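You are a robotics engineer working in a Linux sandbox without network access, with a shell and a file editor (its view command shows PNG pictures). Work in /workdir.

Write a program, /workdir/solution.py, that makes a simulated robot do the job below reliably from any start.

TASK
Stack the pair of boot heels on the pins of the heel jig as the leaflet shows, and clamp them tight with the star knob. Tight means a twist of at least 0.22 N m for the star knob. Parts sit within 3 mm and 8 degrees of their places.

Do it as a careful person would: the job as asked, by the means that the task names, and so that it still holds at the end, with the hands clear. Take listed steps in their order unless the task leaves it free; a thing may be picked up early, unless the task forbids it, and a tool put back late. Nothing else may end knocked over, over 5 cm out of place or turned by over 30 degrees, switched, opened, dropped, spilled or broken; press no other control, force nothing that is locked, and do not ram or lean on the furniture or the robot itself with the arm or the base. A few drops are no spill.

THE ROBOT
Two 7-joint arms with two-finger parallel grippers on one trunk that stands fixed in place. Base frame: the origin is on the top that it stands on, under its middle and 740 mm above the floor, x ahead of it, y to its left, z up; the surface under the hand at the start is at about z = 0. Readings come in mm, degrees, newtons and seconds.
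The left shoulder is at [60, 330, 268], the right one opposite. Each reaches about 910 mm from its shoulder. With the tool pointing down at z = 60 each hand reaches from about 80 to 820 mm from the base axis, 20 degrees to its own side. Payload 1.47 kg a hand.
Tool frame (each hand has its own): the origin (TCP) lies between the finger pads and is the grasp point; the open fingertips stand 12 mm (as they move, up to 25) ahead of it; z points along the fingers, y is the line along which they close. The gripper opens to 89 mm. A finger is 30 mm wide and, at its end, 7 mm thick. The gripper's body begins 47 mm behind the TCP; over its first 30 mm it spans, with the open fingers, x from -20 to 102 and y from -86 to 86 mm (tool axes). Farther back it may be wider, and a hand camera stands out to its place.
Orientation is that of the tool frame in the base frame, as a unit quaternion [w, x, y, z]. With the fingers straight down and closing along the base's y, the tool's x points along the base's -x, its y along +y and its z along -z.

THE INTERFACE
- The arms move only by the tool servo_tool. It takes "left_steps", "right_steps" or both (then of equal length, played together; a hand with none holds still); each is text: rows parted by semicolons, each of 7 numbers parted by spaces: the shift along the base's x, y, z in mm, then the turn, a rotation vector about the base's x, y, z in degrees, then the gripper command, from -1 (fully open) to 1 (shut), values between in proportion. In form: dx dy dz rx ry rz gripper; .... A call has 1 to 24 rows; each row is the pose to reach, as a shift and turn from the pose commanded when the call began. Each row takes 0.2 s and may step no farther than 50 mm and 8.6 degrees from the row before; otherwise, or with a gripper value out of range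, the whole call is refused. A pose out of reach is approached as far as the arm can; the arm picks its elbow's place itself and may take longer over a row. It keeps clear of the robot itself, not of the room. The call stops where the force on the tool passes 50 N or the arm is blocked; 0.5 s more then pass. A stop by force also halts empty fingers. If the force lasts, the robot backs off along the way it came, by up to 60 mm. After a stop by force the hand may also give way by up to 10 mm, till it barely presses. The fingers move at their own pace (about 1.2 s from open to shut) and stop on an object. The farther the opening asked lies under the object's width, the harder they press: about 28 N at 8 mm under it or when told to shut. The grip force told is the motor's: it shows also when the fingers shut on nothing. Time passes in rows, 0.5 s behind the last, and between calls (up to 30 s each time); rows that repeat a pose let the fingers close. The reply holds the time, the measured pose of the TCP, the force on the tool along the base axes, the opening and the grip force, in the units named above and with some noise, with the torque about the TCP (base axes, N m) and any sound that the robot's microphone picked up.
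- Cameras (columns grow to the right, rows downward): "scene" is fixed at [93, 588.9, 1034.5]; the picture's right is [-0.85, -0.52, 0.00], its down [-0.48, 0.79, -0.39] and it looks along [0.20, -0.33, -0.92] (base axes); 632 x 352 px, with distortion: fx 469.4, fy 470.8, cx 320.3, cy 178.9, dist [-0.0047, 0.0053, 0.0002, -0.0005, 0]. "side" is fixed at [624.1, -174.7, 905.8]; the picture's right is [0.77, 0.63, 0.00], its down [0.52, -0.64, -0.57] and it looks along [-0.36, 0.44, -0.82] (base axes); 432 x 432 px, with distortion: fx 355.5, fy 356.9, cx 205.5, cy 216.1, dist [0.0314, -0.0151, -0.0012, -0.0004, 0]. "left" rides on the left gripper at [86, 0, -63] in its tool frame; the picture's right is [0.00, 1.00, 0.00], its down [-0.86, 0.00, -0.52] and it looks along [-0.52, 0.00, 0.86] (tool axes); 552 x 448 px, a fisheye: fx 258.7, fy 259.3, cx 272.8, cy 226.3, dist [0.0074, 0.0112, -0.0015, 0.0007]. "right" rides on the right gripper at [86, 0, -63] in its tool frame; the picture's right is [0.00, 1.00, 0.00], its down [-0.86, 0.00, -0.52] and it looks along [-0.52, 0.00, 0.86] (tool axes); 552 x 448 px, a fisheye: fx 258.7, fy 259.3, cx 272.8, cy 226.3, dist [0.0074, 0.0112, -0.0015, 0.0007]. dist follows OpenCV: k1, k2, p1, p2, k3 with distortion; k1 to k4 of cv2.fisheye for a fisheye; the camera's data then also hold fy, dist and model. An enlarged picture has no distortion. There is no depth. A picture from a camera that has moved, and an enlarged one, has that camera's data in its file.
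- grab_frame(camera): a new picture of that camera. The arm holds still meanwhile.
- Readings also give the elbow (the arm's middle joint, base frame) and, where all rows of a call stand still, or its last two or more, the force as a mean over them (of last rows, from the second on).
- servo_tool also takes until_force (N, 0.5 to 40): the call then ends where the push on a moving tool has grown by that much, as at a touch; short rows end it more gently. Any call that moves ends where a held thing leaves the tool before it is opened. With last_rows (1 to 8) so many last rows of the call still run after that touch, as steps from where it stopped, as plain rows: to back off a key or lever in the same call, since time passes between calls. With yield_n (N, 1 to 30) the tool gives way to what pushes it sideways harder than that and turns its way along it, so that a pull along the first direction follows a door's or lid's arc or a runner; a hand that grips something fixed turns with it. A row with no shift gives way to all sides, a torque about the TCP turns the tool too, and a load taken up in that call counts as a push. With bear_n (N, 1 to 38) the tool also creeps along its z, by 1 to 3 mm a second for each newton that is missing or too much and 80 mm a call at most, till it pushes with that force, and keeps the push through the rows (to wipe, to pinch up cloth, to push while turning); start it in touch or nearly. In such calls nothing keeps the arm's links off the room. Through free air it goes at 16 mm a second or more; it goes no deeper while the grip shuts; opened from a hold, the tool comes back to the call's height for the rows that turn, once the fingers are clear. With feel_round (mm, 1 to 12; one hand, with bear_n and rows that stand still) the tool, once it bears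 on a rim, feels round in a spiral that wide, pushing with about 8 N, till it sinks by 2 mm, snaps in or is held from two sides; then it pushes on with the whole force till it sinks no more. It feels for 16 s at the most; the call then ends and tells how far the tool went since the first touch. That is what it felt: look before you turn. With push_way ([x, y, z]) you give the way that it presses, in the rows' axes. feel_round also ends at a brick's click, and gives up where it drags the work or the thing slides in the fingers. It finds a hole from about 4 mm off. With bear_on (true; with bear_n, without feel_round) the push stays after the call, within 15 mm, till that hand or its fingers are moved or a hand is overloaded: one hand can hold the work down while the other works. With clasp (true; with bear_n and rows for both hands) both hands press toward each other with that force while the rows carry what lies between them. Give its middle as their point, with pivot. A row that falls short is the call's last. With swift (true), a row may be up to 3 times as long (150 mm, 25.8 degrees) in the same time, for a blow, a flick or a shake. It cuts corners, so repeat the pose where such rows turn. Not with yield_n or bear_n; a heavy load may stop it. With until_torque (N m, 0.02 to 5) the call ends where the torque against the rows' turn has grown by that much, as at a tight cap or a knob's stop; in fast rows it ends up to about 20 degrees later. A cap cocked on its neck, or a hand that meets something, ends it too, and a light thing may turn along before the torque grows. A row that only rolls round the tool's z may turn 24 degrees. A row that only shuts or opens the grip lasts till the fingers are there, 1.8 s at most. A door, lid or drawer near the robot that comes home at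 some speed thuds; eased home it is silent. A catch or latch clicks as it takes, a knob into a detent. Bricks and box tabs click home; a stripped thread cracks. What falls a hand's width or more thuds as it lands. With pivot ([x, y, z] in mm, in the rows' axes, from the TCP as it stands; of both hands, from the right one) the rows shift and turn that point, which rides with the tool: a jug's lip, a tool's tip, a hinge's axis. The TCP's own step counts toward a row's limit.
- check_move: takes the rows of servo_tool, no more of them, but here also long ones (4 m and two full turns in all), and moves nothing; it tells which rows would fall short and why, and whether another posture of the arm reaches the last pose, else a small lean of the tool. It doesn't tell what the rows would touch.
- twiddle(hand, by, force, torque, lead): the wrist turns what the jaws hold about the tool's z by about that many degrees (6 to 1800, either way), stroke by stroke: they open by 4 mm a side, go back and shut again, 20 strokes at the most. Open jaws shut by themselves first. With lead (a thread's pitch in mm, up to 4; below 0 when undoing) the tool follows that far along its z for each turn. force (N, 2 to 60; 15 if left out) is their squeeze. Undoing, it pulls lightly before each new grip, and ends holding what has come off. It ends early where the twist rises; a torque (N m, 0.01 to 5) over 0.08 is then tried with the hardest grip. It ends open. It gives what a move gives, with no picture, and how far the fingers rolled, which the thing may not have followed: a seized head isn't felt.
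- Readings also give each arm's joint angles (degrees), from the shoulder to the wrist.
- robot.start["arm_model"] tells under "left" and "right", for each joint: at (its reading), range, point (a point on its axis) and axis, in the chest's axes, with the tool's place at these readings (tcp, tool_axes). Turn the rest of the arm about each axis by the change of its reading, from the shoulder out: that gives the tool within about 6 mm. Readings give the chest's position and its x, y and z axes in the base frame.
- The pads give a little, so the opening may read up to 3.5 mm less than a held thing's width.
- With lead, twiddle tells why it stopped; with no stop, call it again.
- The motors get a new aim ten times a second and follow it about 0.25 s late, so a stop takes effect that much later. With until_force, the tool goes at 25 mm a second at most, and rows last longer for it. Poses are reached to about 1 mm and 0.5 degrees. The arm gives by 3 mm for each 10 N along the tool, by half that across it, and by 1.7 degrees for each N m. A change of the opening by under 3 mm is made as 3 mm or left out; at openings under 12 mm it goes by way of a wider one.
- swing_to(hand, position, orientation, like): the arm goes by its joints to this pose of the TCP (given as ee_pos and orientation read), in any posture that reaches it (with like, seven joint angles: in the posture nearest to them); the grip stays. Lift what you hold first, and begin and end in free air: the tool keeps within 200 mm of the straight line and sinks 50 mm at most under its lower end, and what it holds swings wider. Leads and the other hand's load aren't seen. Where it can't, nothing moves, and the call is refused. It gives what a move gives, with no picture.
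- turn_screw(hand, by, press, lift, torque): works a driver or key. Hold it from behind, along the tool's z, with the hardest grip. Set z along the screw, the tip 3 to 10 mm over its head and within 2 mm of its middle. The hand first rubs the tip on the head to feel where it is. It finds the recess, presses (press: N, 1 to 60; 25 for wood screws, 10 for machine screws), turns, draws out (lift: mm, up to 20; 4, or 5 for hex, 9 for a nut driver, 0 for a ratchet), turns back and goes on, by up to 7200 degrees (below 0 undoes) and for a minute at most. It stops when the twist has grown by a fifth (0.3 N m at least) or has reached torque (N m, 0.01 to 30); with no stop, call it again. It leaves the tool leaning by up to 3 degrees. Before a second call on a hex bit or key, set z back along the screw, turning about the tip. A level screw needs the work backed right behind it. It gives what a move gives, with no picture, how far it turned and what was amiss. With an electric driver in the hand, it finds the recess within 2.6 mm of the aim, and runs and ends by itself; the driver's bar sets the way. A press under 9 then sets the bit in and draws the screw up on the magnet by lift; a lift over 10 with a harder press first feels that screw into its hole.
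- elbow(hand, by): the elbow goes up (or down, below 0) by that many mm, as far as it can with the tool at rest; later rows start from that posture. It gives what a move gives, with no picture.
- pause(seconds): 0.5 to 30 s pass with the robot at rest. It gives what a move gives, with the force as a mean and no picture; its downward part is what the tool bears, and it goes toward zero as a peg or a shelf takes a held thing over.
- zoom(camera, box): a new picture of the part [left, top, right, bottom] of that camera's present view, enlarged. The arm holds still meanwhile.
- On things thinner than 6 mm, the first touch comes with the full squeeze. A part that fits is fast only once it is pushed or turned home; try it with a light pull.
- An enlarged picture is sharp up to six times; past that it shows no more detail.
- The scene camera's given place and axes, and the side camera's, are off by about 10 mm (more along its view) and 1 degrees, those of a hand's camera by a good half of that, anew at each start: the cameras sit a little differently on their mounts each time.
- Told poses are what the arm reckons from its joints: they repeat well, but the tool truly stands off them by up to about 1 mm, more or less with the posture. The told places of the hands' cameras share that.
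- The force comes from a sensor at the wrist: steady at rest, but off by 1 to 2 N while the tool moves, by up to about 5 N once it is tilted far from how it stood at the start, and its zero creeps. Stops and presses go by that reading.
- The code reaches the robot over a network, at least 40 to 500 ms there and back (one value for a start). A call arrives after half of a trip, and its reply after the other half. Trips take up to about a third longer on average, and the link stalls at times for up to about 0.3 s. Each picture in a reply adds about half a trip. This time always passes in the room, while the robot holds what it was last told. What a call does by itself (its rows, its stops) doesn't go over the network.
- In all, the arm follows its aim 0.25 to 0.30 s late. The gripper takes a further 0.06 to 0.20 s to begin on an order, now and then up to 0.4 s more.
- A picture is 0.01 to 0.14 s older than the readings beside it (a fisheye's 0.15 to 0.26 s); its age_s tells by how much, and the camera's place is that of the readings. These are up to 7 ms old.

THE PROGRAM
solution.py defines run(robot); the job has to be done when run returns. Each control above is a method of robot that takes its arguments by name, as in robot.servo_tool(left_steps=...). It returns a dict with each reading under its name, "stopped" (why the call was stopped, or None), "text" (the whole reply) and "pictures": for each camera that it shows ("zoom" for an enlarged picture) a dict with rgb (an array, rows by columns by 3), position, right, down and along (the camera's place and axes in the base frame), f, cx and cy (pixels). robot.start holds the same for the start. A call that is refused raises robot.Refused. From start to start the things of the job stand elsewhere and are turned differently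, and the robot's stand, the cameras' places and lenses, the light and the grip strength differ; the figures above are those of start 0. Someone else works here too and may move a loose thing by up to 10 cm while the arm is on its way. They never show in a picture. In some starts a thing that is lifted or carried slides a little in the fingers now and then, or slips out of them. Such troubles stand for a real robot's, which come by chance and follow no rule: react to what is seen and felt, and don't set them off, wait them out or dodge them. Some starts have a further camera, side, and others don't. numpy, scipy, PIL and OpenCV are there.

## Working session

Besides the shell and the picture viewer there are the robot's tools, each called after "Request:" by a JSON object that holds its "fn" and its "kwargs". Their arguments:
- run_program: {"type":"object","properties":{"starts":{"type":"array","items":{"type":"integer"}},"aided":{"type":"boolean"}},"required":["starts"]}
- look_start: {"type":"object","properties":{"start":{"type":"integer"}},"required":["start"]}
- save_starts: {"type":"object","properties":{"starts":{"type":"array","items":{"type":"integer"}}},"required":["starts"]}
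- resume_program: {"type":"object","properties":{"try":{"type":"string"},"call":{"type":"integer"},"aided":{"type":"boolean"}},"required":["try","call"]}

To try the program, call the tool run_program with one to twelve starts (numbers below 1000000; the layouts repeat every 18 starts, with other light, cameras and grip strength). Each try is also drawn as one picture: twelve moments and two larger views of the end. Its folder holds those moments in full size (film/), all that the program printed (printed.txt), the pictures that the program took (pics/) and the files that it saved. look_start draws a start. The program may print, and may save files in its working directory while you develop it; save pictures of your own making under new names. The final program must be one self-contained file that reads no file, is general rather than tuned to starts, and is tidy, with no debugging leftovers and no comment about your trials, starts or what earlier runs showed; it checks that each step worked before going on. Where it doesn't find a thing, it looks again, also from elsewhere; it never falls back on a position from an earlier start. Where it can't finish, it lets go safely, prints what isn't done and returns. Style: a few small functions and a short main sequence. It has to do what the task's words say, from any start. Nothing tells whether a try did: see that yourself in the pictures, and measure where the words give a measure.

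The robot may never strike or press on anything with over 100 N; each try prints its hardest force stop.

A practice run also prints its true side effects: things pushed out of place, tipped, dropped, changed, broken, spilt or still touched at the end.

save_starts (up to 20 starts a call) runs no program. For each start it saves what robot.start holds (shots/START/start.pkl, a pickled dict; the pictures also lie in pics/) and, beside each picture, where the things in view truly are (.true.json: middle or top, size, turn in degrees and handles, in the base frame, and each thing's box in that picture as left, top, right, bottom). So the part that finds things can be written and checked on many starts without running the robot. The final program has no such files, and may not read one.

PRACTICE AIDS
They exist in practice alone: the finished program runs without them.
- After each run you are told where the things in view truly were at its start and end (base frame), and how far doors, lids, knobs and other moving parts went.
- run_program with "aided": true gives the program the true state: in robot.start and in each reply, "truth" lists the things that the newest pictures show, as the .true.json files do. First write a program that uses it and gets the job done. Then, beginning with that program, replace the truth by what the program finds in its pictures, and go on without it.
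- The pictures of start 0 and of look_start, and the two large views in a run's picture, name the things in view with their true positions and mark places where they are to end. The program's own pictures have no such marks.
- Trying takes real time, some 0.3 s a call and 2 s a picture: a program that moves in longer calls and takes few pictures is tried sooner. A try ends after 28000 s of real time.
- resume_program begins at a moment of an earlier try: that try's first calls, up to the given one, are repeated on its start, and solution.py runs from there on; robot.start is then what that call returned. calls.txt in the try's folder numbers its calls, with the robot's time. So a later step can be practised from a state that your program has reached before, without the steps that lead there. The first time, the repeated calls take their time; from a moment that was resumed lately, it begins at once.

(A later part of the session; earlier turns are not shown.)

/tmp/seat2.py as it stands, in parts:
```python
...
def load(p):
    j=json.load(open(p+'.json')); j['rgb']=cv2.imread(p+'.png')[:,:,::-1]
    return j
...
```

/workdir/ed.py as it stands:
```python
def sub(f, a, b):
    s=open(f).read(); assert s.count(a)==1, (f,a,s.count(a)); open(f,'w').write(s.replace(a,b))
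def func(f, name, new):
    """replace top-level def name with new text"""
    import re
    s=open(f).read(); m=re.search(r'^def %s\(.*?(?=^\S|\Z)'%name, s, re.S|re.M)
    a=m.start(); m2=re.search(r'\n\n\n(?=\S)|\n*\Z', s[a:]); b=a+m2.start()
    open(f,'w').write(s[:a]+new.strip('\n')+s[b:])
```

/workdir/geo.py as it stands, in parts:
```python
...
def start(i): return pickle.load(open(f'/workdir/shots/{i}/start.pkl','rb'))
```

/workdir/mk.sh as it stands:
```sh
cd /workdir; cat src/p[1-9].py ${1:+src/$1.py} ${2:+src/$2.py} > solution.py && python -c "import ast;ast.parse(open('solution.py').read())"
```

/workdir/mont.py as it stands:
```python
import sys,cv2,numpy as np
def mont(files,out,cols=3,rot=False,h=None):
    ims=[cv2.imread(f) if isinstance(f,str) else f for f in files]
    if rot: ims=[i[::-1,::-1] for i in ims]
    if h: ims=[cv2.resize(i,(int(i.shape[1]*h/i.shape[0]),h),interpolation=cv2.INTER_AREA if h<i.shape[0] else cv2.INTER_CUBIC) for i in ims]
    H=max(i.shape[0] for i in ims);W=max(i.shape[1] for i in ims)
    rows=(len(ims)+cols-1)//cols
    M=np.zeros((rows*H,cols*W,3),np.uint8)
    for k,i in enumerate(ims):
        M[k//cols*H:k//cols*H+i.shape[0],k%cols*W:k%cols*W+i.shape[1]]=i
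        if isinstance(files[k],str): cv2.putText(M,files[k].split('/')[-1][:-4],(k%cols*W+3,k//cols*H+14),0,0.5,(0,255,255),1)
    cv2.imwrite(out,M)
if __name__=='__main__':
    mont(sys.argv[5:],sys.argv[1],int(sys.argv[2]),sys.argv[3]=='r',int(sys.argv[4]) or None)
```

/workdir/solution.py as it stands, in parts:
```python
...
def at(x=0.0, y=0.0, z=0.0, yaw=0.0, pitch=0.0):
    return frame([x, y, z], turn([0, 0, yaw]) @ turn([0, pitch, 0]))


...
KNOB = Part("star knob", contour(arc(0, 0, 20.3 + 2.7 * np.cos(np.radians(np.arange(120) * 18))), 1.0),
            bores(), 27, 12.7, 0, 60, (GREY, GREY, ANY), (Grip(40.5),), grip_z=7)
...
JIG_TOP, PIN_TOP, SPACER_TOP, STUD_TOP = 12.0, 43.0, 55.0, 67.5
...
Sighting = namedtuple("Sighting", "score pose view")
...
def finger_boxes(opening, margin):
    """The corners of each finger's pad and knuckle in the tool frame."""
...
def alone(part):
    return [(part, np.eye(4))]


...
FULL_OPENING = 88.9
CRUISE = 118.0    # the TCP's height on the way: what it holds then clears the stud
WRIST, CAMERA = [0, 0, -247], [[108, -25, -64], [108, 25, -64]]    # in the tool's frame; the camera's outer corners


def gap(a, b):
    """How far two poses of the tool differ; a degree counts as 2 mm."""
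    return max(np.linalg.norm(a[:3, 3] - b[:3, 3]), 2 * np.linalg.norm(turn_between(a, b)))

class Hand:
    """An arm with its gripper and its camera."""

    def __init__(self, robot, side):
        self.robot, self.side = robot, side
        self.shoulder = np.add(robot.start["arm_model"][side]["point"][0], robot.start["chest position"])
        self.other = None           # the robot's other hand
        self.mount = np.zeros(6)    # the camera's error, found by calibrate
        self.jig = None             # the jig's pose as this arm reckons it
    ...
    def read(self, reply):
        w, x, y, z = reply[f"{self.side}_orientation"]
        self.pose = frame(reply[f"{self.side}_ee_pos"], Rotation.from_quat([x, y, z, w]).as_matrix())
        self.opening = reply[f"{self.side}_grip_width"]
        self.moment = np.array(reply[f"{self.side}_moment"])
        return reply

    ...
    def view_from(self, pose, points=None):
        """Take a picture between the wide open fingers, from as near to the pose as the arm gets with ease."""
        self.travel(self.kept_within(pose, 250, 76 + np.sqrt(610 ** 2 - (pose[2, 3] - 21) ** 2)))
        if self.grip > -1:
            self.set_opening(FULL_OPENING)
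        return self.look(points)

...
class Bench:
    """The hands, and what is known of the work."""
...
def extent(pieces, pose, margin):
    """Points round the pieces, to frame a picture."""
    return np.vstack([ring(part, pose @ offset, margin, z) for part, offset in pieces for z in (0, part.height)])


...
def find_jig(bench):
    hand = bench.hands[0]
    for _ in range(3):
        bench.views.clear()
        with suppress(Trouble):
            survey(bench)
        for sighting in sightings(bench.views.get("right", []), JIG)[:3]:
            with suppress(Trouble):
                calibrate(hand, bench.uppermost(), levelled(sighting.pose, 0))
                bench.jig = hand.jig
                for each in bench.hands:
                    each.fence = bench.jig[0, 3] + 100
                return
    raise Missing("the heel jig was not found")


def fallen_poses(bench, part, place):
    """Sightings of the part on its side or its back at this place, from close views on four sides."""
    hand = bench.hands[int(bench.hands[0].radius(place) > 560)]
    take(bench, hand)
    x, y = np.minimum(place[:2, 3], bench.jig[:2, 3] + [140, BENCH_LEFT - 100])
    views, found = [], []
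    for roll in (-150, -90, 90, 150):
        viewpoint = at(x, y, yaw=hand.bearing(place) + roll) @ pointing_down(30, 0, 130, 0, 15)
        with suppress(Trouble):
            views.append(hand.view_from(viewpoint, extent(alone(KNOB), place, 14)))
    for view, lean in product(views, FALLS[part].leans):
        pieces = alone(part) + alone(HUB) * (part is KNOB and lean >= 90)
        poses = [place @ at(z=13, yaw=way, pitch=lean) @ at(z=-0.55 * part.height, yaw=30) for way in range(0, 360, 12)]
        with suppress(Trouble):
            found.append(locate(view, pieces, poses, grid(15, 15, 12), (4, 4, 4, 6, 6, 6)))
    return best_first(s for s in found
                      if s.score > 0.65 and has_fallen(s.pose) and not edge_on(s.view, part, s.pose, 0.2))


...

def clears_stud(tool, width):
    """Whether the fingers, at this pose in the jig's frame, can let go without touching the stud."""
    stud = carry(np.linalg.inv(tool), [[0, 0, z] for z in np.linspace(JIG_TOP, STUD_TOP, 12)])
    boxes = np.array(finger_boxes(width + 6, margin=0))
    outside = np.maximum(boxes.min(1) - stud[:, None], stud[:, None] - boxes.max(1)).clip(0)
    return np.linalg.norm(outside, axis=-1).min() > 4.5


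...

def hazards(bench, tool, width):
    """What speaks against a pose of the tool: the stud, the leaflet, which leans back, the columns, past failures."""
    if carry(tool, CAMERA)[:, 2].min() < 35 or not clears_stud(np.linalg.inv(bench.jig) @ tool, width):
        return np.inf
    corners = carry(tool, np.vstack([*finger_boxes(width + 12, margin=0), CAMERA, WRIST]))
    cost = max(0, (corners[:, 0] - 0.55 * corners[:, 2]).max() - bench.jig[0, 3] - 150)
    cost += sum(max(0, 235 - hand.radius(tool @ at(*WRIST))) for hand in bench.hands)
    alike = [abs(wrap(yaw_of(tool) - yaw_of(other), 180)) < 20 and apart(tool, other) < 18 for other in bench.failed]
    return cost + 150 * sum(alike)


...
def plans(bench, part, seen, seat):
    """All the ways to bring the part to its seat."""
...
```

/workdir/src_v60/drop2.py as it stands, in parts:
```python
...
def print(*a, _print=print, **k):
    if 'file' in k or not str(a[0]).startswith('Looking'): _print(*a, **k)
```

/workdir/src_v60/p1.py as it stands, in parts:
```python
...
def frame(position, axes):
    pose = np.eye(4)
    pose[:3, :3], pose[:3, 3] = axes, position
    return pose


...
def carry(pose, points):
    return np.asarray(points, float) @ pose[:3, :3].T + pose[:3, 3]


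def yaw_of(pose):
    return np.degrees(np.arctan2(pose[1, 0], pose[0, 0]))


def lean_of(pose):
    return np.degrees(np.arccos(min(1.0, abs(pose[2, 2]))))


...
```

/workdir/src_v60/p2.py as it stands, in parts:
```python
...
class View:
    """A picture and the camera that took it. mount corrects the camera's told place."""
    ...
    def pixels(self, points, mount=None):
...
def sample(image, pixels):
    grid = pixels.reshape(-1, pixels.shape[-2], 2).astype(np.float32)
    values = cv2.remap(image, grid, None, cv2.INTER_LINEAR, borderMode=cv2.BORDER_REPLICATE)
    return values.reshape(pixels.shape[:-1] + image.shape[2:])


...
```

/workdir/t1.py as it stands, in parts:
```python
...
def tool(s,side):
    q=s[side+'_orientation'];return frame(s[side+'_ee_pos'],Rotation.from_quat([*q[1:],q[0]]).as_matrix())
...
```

View /workdir/runs/063_start158/film.png

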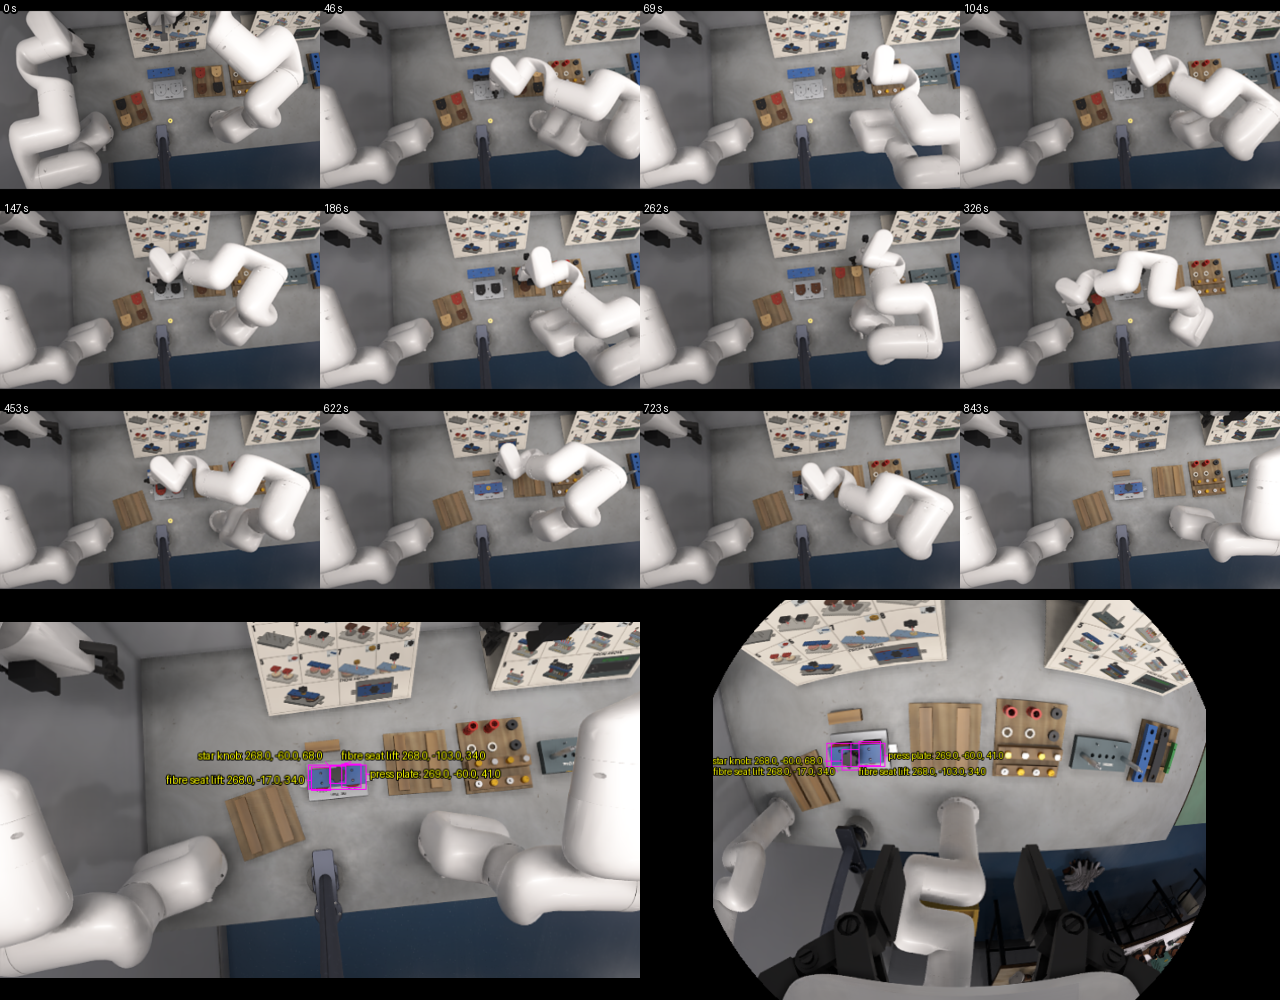

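```bash
cd /workdir; P=runs/063_start158/pics; python mont.py m4.png 3 n 448 $P/365_right.png $P/367_right.png $P/370_right.png $P/372_right.png $P/374_right.png $P/376_right.png $P/378_right.png $P/000_side.png $P/000_scene.png 2>&1 | tail -1; ls $P | head -12; for n in 365 367 370 372 374 376 378; do python -c "
import json;d=json.load(open('$P/${n}_right.json'));print($n,d['position'],d['along'])"; done
```

```text
000_left.json
000_left.png
000_right.json
000_right.png
000_scene.json
000_scene.png
000_side.json
000_side.png
004_right.json
004_right.png
006_right.json
006_right.png
365 [279.9, -187.2, 352.0] [-0.0005, 0.5199, -0.8542]
367 [309.6, -417.0, 352.8] [0.0006, 0.5181, -0.8553]
370 [309.7, -245.2, 352.1] [-0.0012, -0.5168, -0.8561]
372 [279.9, -15.1, 352.4] [-0.0026, -0.5172, -0.8559]
374 [280.6, 214.4, 352.4] [0.0007, -0.5176, -0.8556]
376 [280.0, 299.6, 383.2] [-0.0001, -0.1074, -0.9942]
378 [323.9, 83.5, 352.0] [-0.2623, 0.4482, -0.8545]
```

View /workdir/m4.png

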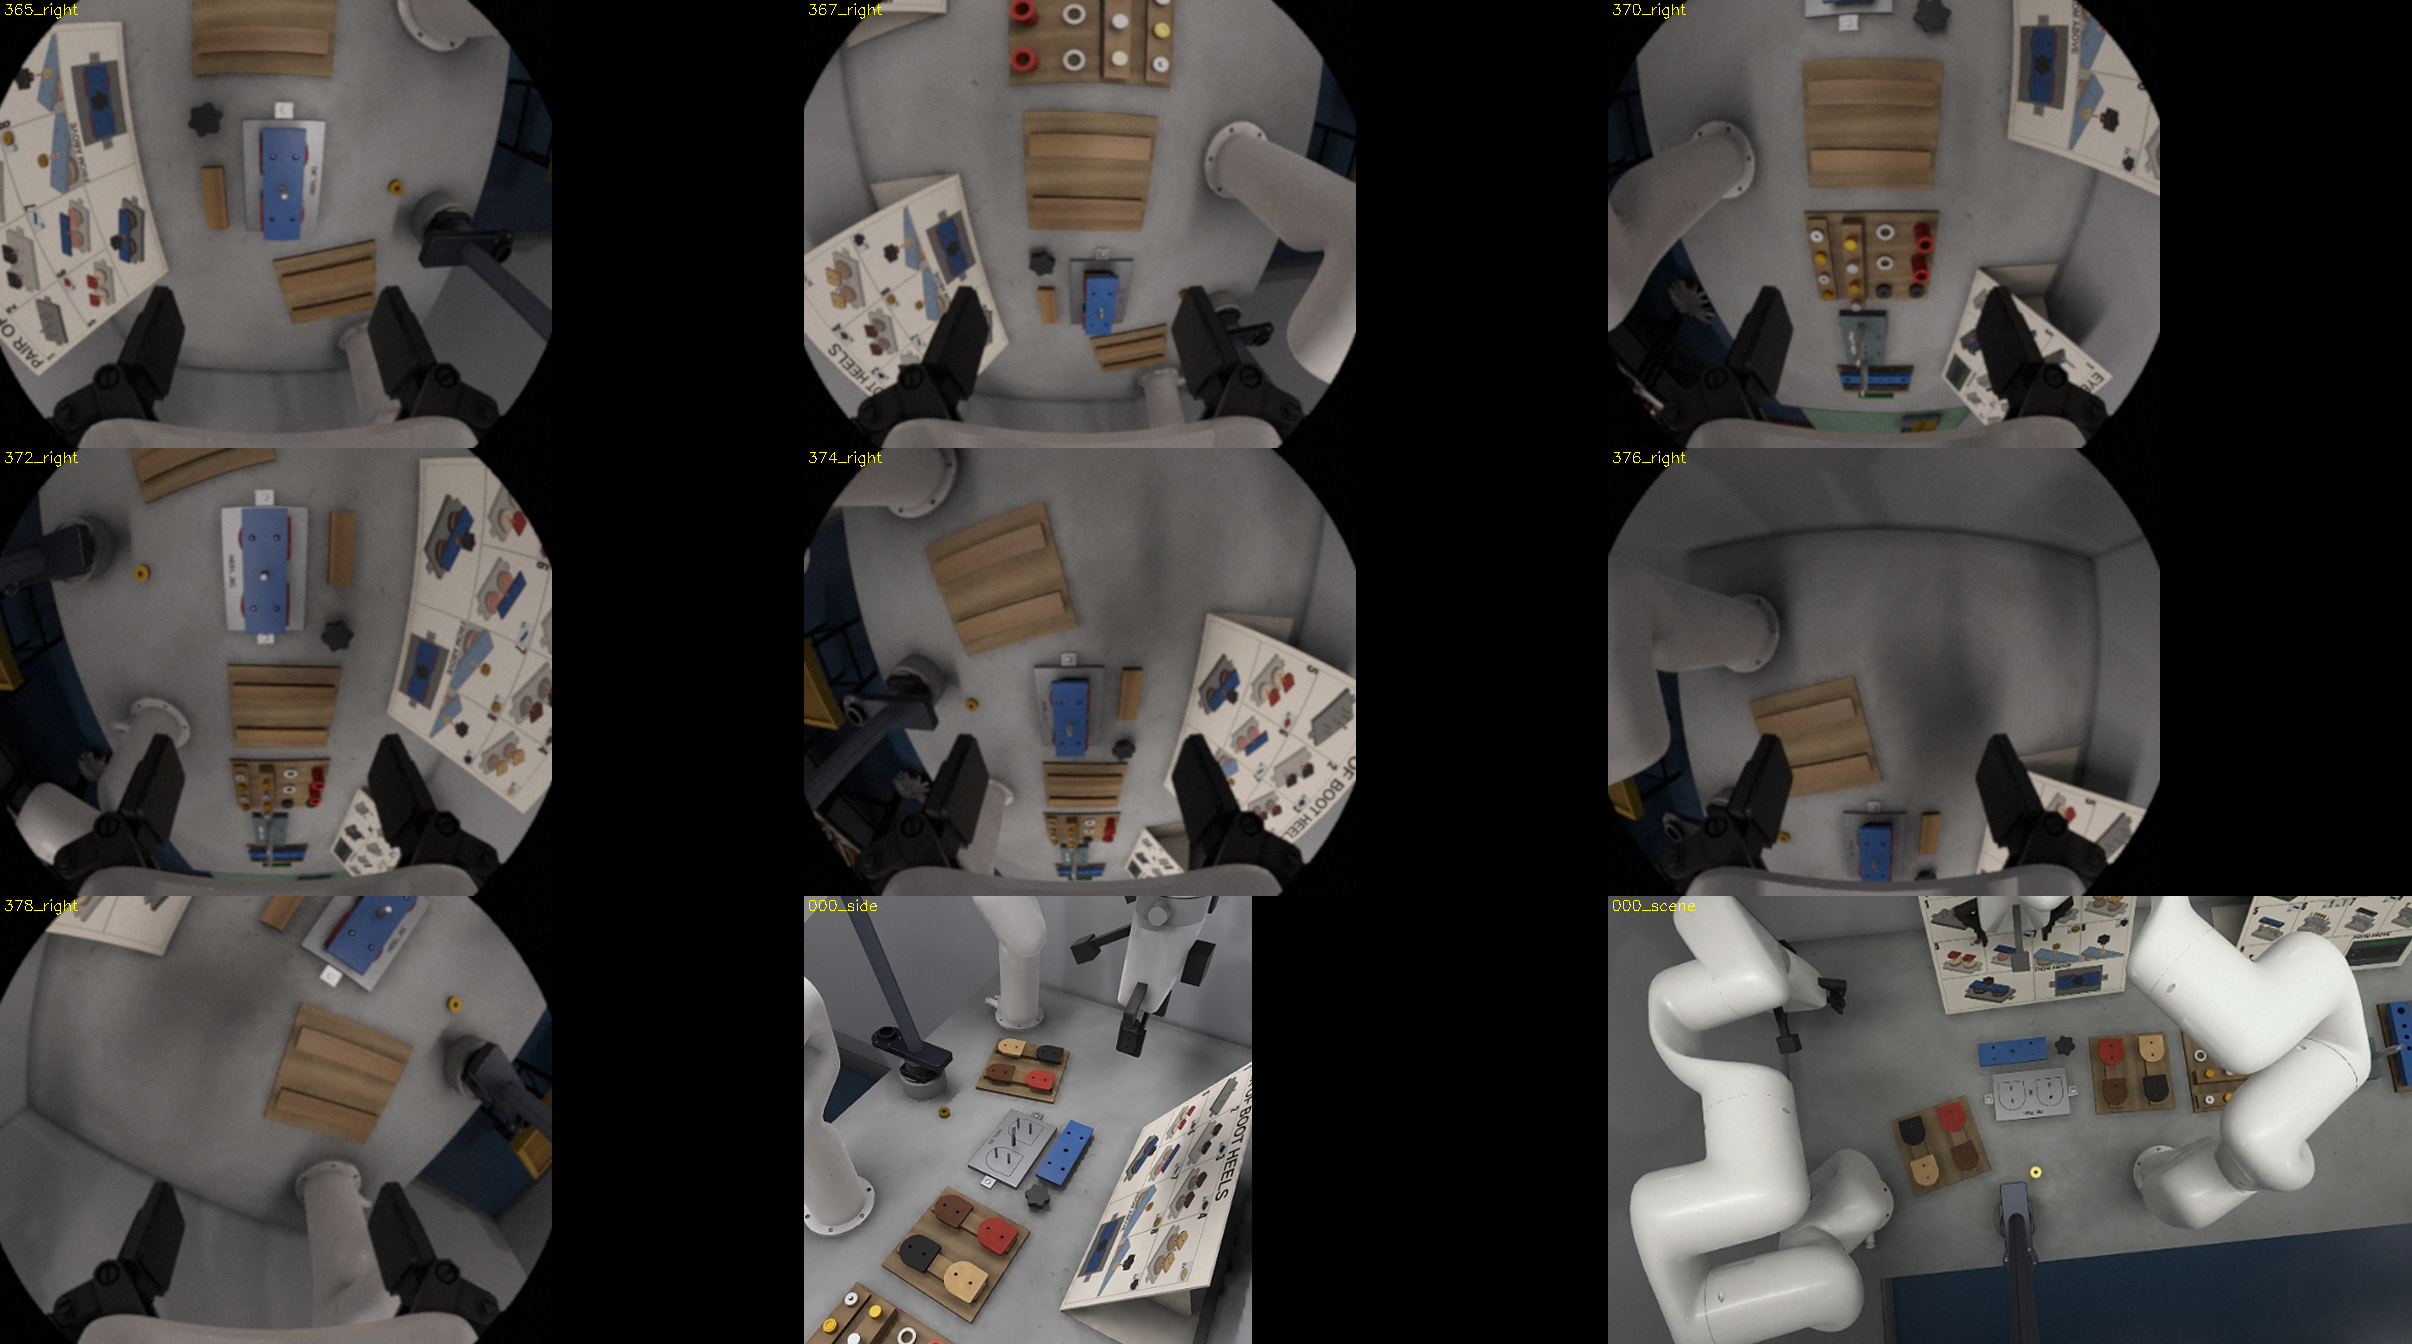

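```bash
cd /workdir; cat > e11.py <<'E'
import json,cv2,numpy as np,solution as S,mont
def V(f):
    j=json.load(open(f[:-4]+'.json')); j['rgb']=cv2.imread(f); return S.View(j)
P='runs/063_start158/pics/'
def rect(v,o,u,w,nu,nw,k=2.5):
    a,b=np.meshgrid(np.arange(nu*k)/k,np.arange(nw*k)/k)
    pts=np.array(o)+a[...,None]*np.array(u)+b[...,None]*np.array(w)
    im=S.sample(v.lens['rgb'],v.pixels(pts))
    return (255*(im/255.)**.5).astype(np.uint8)
ims=[]
for f,y in (('365_right',-22),('367_right',-22),('374_right',22)):
    im=rect(V(P+f+'.png'),[-100,y,260],[1,0,0],[0,0,-1],240,270)
    for x in range(-100,141,20): cv2.line(im,(int((x+100)*2.5),0),(int((x+100)*2.5),999),(0,160,0)); cv2.putText(im,str(x),(int((x+100)*2.5)+2,670),0,.4,(0,255,255))
    for z in range(0,261,20): cv2.line(im,(0,int((260-z)*2.5)),(999,int((260-z)*2.5)),(0,160,0)); cv2.putText(im,str(z),(2,int((260-z)*2.5)-2),0,.4,(0,255,255))
    ims.append(im)
for f in ('365_right','372_right','374_right'):
    im=rect(V(P+f+'.png'),[-100,135,135],[1,0,0],[0,-1,0],240,270)
    for x in range(-100,141,20): cv2.line(im,(int((x+100)*2.5),0),(int((x+100)*2.5),999),(0,160,0)); cv2.putText(im,str(x),(int((x+100)*2.5)+2,670),0,.4,(0,255,255))
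    for z in range(-120,121,20): cv2.line(im,(0,int((135-z)*2.5)),(999,int((135-z)*2.5)),(0,160,0)); cv2.putText(im,str(z),(2,int((135-z)*2.5)-2),0,.4,(0,255,255))
    ims.append(im)
mont.mont(ims,'m5.png',3)
E
python e11.py
```

```text
(no output)
```

View /workdir/m5.png

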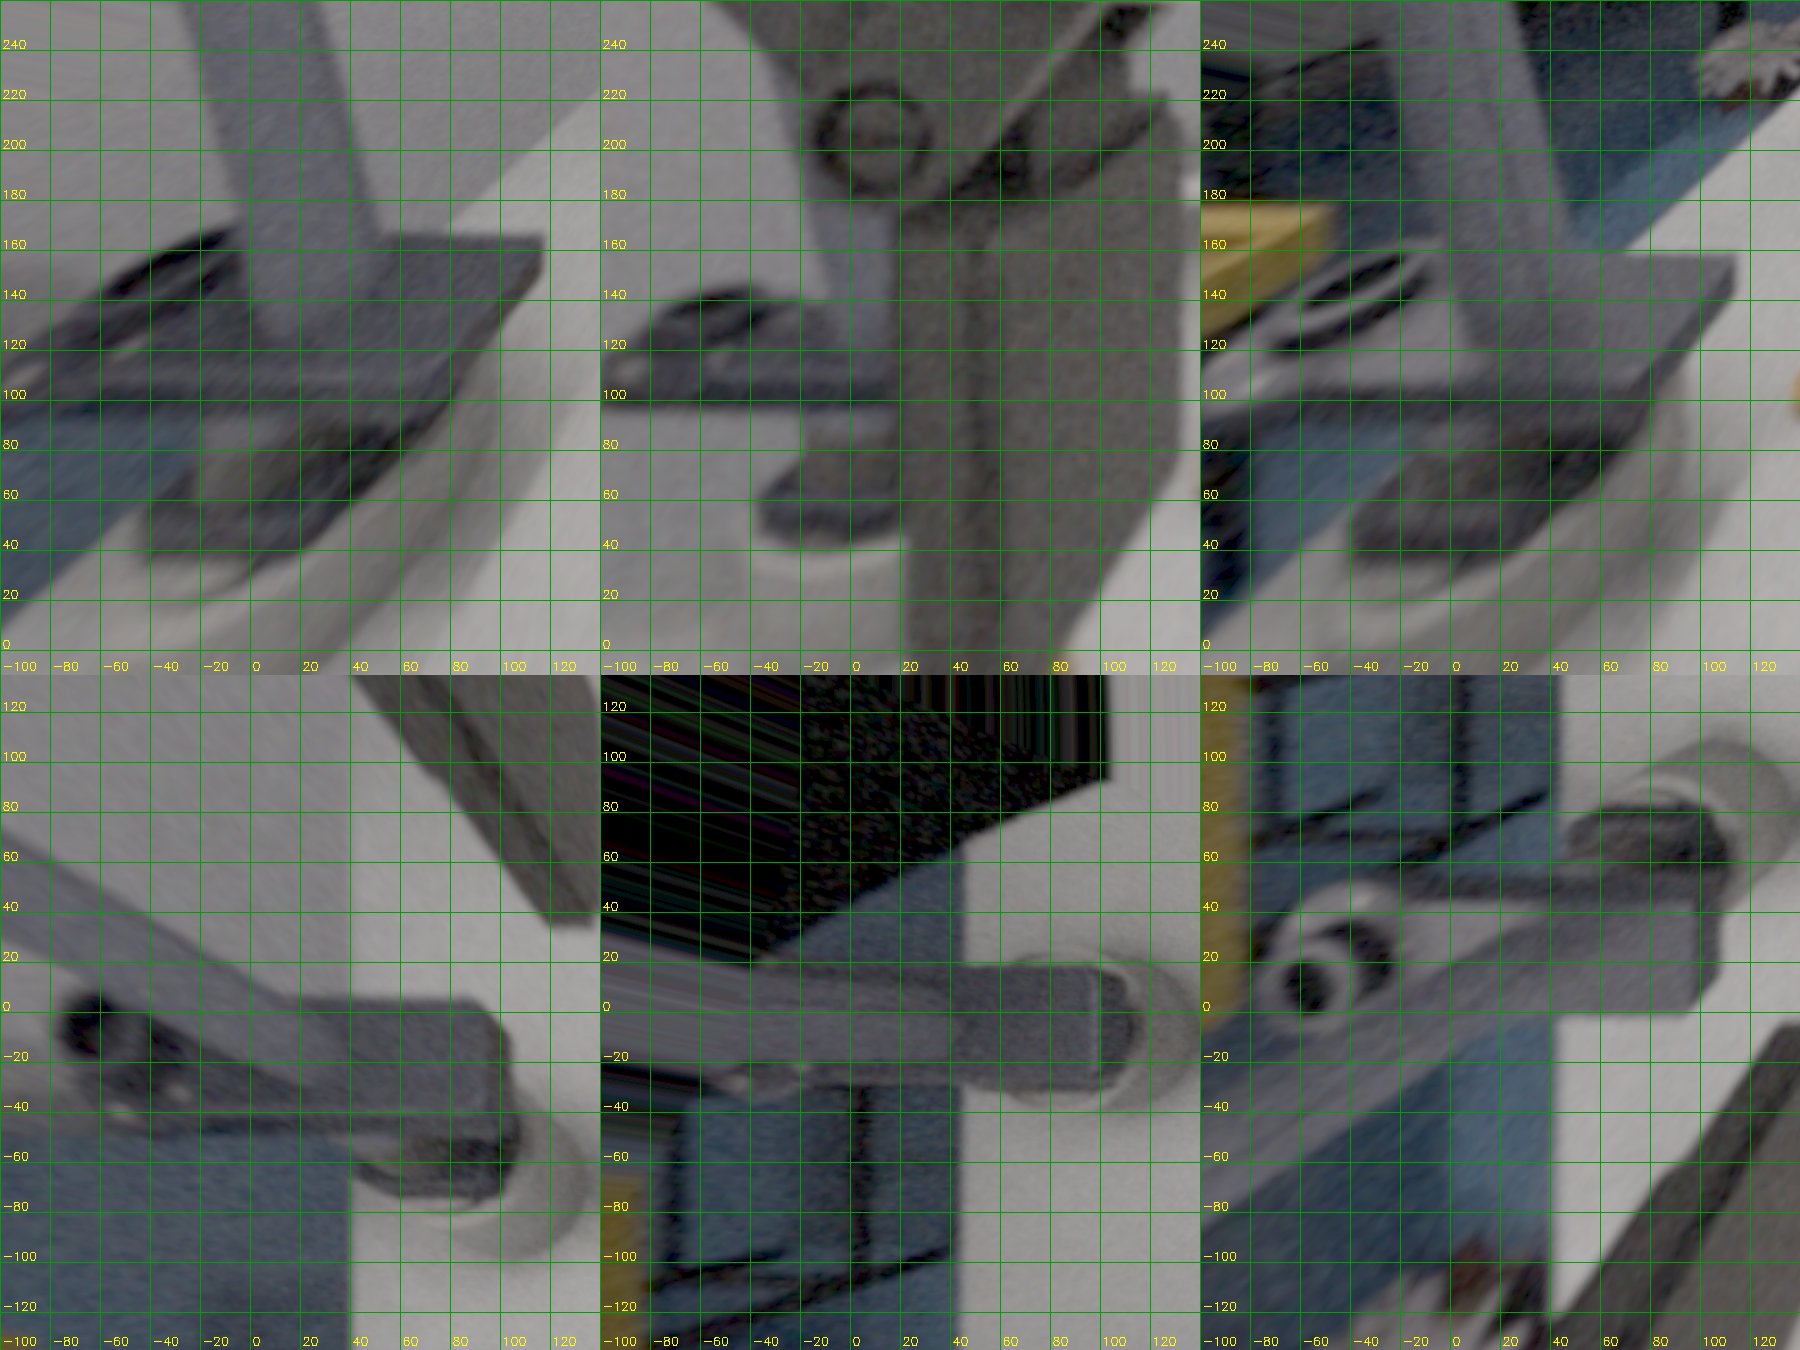

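```bash
cd /workdir; cat > e12.py <<'E'
import json,glob,sys,numpy as np,solution as S
CAM=S.frame([86,0,-63], np.c_[[0,1,0],[-0.8575,0,-0.5145],[-0.5145,0,0.8575]])
M=np.array([[x,y,z] for z in range(5,400,5) for y in range(-28,29,7) for x in range(-40,80,4)
   if (z<=35 and np.hypot(x,y)<46) or (z<98 and np.hypot(x,y)<36) or (98<=z<=110) or (z>110 and abs(y)<22 and x<50-.25*(z-110))],float)
B={'body':[[-20,-55,-77],[20,55,-47]],'upper':[[-40,-50,-250],[40,50,-100]],'cam':[[60,-25,-110],[108,25,-50]],'fing':[[-15,-45,-47],[15,45,20]]}
def clear(tool):
    L=S.carry(np.linalg.inv(tool),M)
    return {k:int(np.linalg.norm(np.maximum(np.array(b[0])-L,L-np.array(b[1])).clip(0),axis=1).min()) for k,b in B.items()}
if __name__=='__main__':
  for r in sorted(sum([glob.glob(f'runs/{a}_*') for a in sys.argv[1:]],[])):
    for f in sorted(glob.glob(r+'/pics/*_zoom.json')):
        d=json.load(open(f)); tool=S.frame(d['position'], np.c_[d['right'],d['down'],d['along']])@np.linalg.inv(CAM)
        if np.hypot(*tool[:2,3])>260: continue
        c=clear(tool)
        if min(c.values())<25: print(f[5:-10],tool[:3,3].round(),round(S.yaw_of(tool)),round(S.lean_of(tool)),c)
E
python e12.py 055 057 058 059 060 063; python - <<'E'
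import cv2
im=cv2.imread('/workdir/runs/063_start158/pics/000_side.png')[0:180,240:432]
im2=cv2.imread('/workdir/start0/pics/000_side.png')
cv2.imwrite('/workdir/m6.png',cv2.hconcat([cv2.resize(im,(768,720),interpolation=cv2.INTER_CUBIC),cv2.resize(im2,(720,720))]))
E
```

```text
055_start110/pics/393 [136. -24. 118.] 55 1 {'body': 43, 'upper': 49, 'cam': 94, 'fing': 14}
055_start110/pics/397 [135. -25.  62.] 55 1 {'body': 3, 'upper': 36, 'cam': 73, 'fing': 13}
055_start112/pics/424 [119.  58. 118.] 83 0 {'body': 35, 'upper': 41, 'cam': 112, 'fing': 19}
055_start112/pics/429 [119.  58.  61.] 87 0 {'body': 12, 'upper': 31, 'cam': 93, 'fing': 17}
055_start112/pics/464 [125.   3. 118.] 24 0 {'body': 54, 'upper': 46, 'cam': 112, 'fing': 19}
055_start112/pics/468 [124.   2.  61.] 21 0 {'body': 15, 'upper': 36, 'cam': 97, 'fing': 20}
057_start122/pics/353 [ 89. -53. 118.] 75 1 {'body': 4, 'upper': 22, 'cam': 44, 'fing': 0}
057_start122/pics/357 [ 90. -54.  44.] 71 0 {'body': 0, 'upper': 7, 'cam': 9, 'fing': 9}
057_start130/pics/374 [115.  54. 118.] 83 0 {'body': 29, 'upper': 37, 'cam': 107, 'fing': 14}
057_start130/pics/378 [116.  57.  62.] 87 1 {'body': 11, 'upper': 28, 'cam': 92, 'fing': 16}
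058_start134/pics/393 [145.  11. 118.] 91 0 {'body': 54, 'upper': 70, 'cam': 83, 'fing': 24}
058_start134/pics/397 [144.  11.  61.] 89 1 {'body': 12, 'upper': 54, 'cam': 62, 'fing': 22}
058_start134/pics/421 [127.  75. 118.] -29 0 {'body': 49, 'upper': 53, 'cam': 108, 'fing': 21}
058_start134/pics/426 [128.  76.  62.] -31 0 {'body': 13, 'upper': 46, 'cam': 91, 'fing': 23}
059_start140/pics/342 [ 91. -53. 118.] -15 0 {'body': 41, 'upper': 34, 'cam': 100, 'fing': 6}
059_start140/pics/346 [ 90. -52.  45.] -11 1 {'body': 0, 'upper': 15, 'cam': 78, 'fing': 8}
059_start146/pics/385 [139. -22. 118.] 55 0 {'body': 46, 'upper': 52, 'cam': 97, 'fing': 17}
059_start146/pics/389 [138. -25.  61.] 55 0 {'body': 5, 'upper': 38, 'cam': 76, 'fing': 16}
059_start148/pics/385 [119.  57. 118.] 84 0 {'body': 34, 'upper': 41, 'cam': 110, 'fing': 18}
059_start148/pics/390 [118.  56.  61.] 87 0 {'body': 10, 'upper': 30, 'cam': 91, 'fing': 15}
060_start152/pics/386 [142.  10. 119.] 91 1 {'body': 50, 'upper': 68, 'cam': 82, 'fing': 20}
060_start152/pics/390 [140.  13.  62.] 88 0 {'body': 8, 'upper': 52, 'cam': 61, 'fing': 19}
063_start158/pics/356 [ 92. -53. 118.] 105 0 {'body': 25, 'upper': 13, 'cam': 10, 'fing': 13}
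063_start158/pics/360 [ 91. -54.  45.] 108 0 {'body': 9, 'upper': 7, 'cam': 0, 'fing': 16}
063_start158/pics/384 [ 92. -54. 118.] -45 0 {'body': 43, 'upper': 32, 'cam': 107, 'fing': 14}
063_start158/pics/388 [ 91. -53.  44.] -45 0 {'body': 8, 'upper': 19, 'cam': 88, 'fing': 16}
```

View /workdir/m6.png

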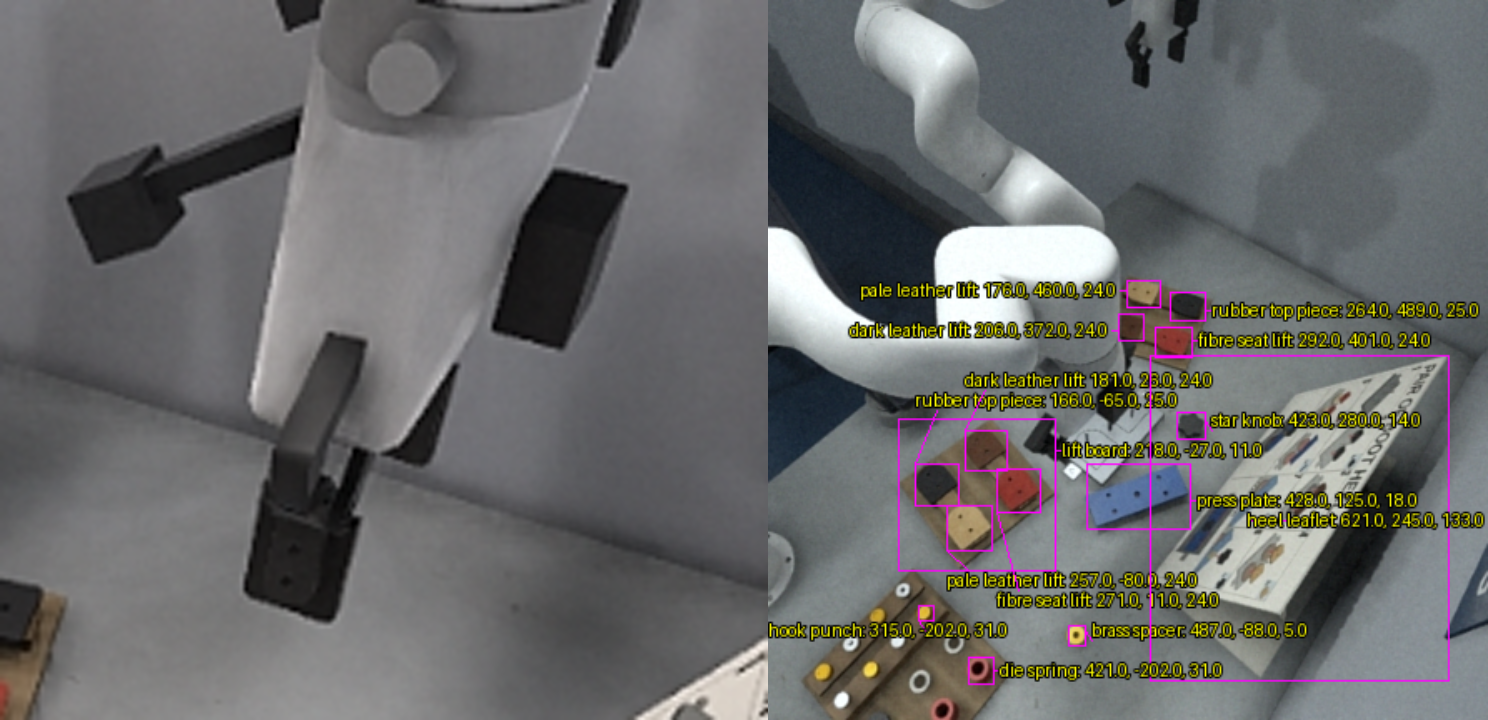

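```bash
cd /workdir; grep -n "def clears_stud\|def fallen_poses\|^WRIST\|def hazards\|^def gap" src/p*.py; python - <<'E'
from ed import *
import glob
def where(t): return [f for f in glob.glob('src/p[1-5].py') if t in open(f).read()][0]
f=where('WRIST, CAMERA =')
sub(f,'''    # in the tool's frame; the camera's outer corners
''','''    # in the tool's frame; the camera's outer corners
HOUSING = [list(product(*spans)) for spans in (((-55, 45), (-50, 50), (-250, -85)), ((0, 108), (-25, 25), (-130, -47)))]
MAST = [(x, y, z) for x, y, z in product(range(-40, 80, 13), (-28, -9, 9, 28), range(20, 300, 15))
        if z < 115 or x < 78 - z / 4]    # points in the post that stands between the arms
''')
sub(f,'''class Hand:''','''def distances(tool, boxes, points):
    """How far each point lies from the nearest of the boxes, which ride with the tool."""
    local, boxes = carry(np.linalg.inv(tool), points)[:, None], np.array(boxes)
    return np.linalg.norm(np.maximum(boxes.min(1) - local, local - boxes.max(1)).clip(0), axis=-1).min(1)


def mast_overlap(tool, opening):
    """A measure of how much of the mast comes within 12 mm of the hand on its way down to this pose."""
    boxes = finger_boxes(opening, margin=0) + HOUSING
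    return sum((12 - distances(at(z=up) @ tool, boxes, MAST)).clip(0).sum() for up in (0, 45, 90))


class Hand:''')
f=where('def clears_stud')
func(f,'clears_stud','''def clears_stud(tool, width):
    """Whether the fingers, at this pose in the jig's frame, can let go without touching the stud."""
    stud = [[0, 0, z] for z in np.linspace(JIG_TOP, STUD_TOP, 12)]
    return distances(tool, finger_boxes(width + 6, margin=0), stud).min() > 4.5
''')
f=where('def hazards')
sub(f,"the stud, the leaflet, which leans back, the columns, past failures.","the stud, the leaning leaflet, the columns, the mast, past failures.")
sub(f,"    return cost + 150 * sum(alike)","    return cost + 3 * mast_overlap(tool, width + 12) + 150 * sum(alike)")
f=where('def fallen_poses')
sub(f,'''        with suppress(Trouble):
            views.append(hand.view_from(viewpoint, extent(alone(KNOB), place, 14)))''','''        with suppress(Trouble):
            if not mast_overlap(viewpoint, FULL_OPENING):
                views.append(hand.view_from(viewpoint, extent(alone(KNOB), place, 14)))''')
E
sh mk.sh; awk 'length>120' solution.py; cat > e13.py <<'E'
import numpy as np, pickle, time, solution as S, final_v60 as O, e12
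st=pickle.load(open('shots/0/start.pkl','rb'))
class R: start=st
def best(M,name,x,y,yaw,jig):
    b=M.Bench(R); b.jig=M.at(*jig); part=getattr(M,name)
    M.crowding=lambda *a:0
    seen=M.Sighting(1,M.at(x,y,0,yaw),None)
    t=time.process_time(); P=sorted(M.plans(b,part,seen,M.at(z=50)),key=lambda p:p.cost); t=time.process_time()-t
    if not P: return None
    p=P[0]; tool=seen.pose@p.hold
    c=min(min(e12.clear(M.at(z=u)@tool).values()) for u in range(0,100,15))
    return f"{p.hand.side[0]} head {M.yaw_of(tool):4.0f} lean {M.lean_of(tool):2.0f} cost {p.cost:4.0f} clear {c:3d} t {t:.1f}"
for name,x,y,yaw,jig in [('SPACER',92,-52,0,(268,-60)),('SPACER',92,-52,15,(268,-60)),('SPACER',116,-107,0,(268,-60)),('KNOB',136,-26,55,(268,-60)),('KNOB',117,58,27,(268,-60)),('KNOB',142,11,29,(268,-60)),('KNOB',124,2,21,(268,-60)),('SPACER',90,181,0,(318,-10)),('KNOB',91,-201,2,(318,-10)),('SPACER',70,0,0,(268,-60)),('SPACER',30,-80,0,(268,-60)),('SPACER',30,80,0,(268,-60)),('KNOB',90,0,0,(268,-60)),('KNOB',50,-70,20,(268,-60)),('KNOB',40,90,20,(268,-60)),('SPACER',0,-110,0,(268,-60))]:
    print(name,x,y,'| old',best(O,name,x,y,yaw,jig),'| new',best(S,name,x,y,yaw,jig))
E
python e13.py
```

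```text
src/p3.py:7:WRIST, CAMERA = [0, 0, -247], [[108, -25, -64], [108, 25, -64]]    # in the tool's frame; the camera's outer corners
src/p3.py:10:def gap(a, b):
src/p4.py:138:def fallen_poses(bench, part, place):
src/p5.py:18:def clears_stud(tool, width):
src/p5.py:36:def hazards(bench, tool, width):
SPACER 92 -52 | old r head   90 lean  0 cost    0 clear   0 t 0.1 | new r head  -60 lean 12 cost   40 clear  10 t 0.2
SPACER 92 -52 | old r head   75 lean  0 cost    0 clear   0 t 0.1 | new r head  -45 lean 12 cost   40 clear  10 t 0.2
SPACER 116 -107 | old r head   90 lean  0 cost    6 clear  15 t 0.1 | new r head   90 lean  0 cost    6 clear  15 t 0.2
KNOB 136 -26 | old r head   55 lean  0 cost    0 clear   4 t 0.0 | new r head   -5 lean  6 cost   19 clear  41 t 0.1
KNOB 117 58 | old r head   87 lean  0 cost    0 clear  12 t 0.0 | new r head   27 lean  6 cost   19 clear  35 t 0.1
KNOB 142 11 | old r head   89 lean  0 cost    0 clear  10 t 0.0 | new r head   29 lean  6 cost   19 clear  34 t 0.1
KNOB 124 2 | old r head   81 lean  0 cost    0 clear   0 t 0.0 | new r head   21 lean  6 cost   20 clear  21 t 0.1
SPACER 90 181 | old r head  -60 lean 21 cost   66 clear  61 t 0.1 | new r head  -60 lean 21 cost   66 clear  61 t 0.2
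KNOB 91 -201 | old r head   62 lean 21 cost   70 clear  69 t 0.0 | new r head   62 lean 21 cost   70 clear  69 t 0.1
SPACER 70 0 | old r head   90 lean  0 cost    0 clear   0 t 0.1 | new r head  180 lean 50 cost 2062 clear   0 t 0.2
SPACER 30 -80 | old r head   90 lean  0 cost    0 clear   0 t 0.1 | new l head  -90 lean 12 cost   90 clear  33 t 0.2
SPACER 30 80 | old r head   90 lean  0 cost    0 clear  18 t 0.1 | new r head   90 lean 12 cost   71 clear  33 t 0.2
KNOB 90 0 | old r head   60 lean  0 cost    1 clear   0 t 0.0 | new r head    0 lean 26 cost  339 clear   2 t 0.1
KNOB 50 -70 | old r head   80 lean  0 cost    0 clear   0 t 0.0 | new l head -100 lean 17 cost  122 clear  21 t 0.1
KNOB 40 90 | old r head   80 lean  0 cost    0 clear  25 t 0.0 | new r head   80 lean  6 cost   41 clear  38 t 0.1
SPACER 0 -110 | old r head  120 lean  0 cost    7 clear   0 t 0.1 | new r head  150 lean  0 cost    8 clear  24 t 0.2
```

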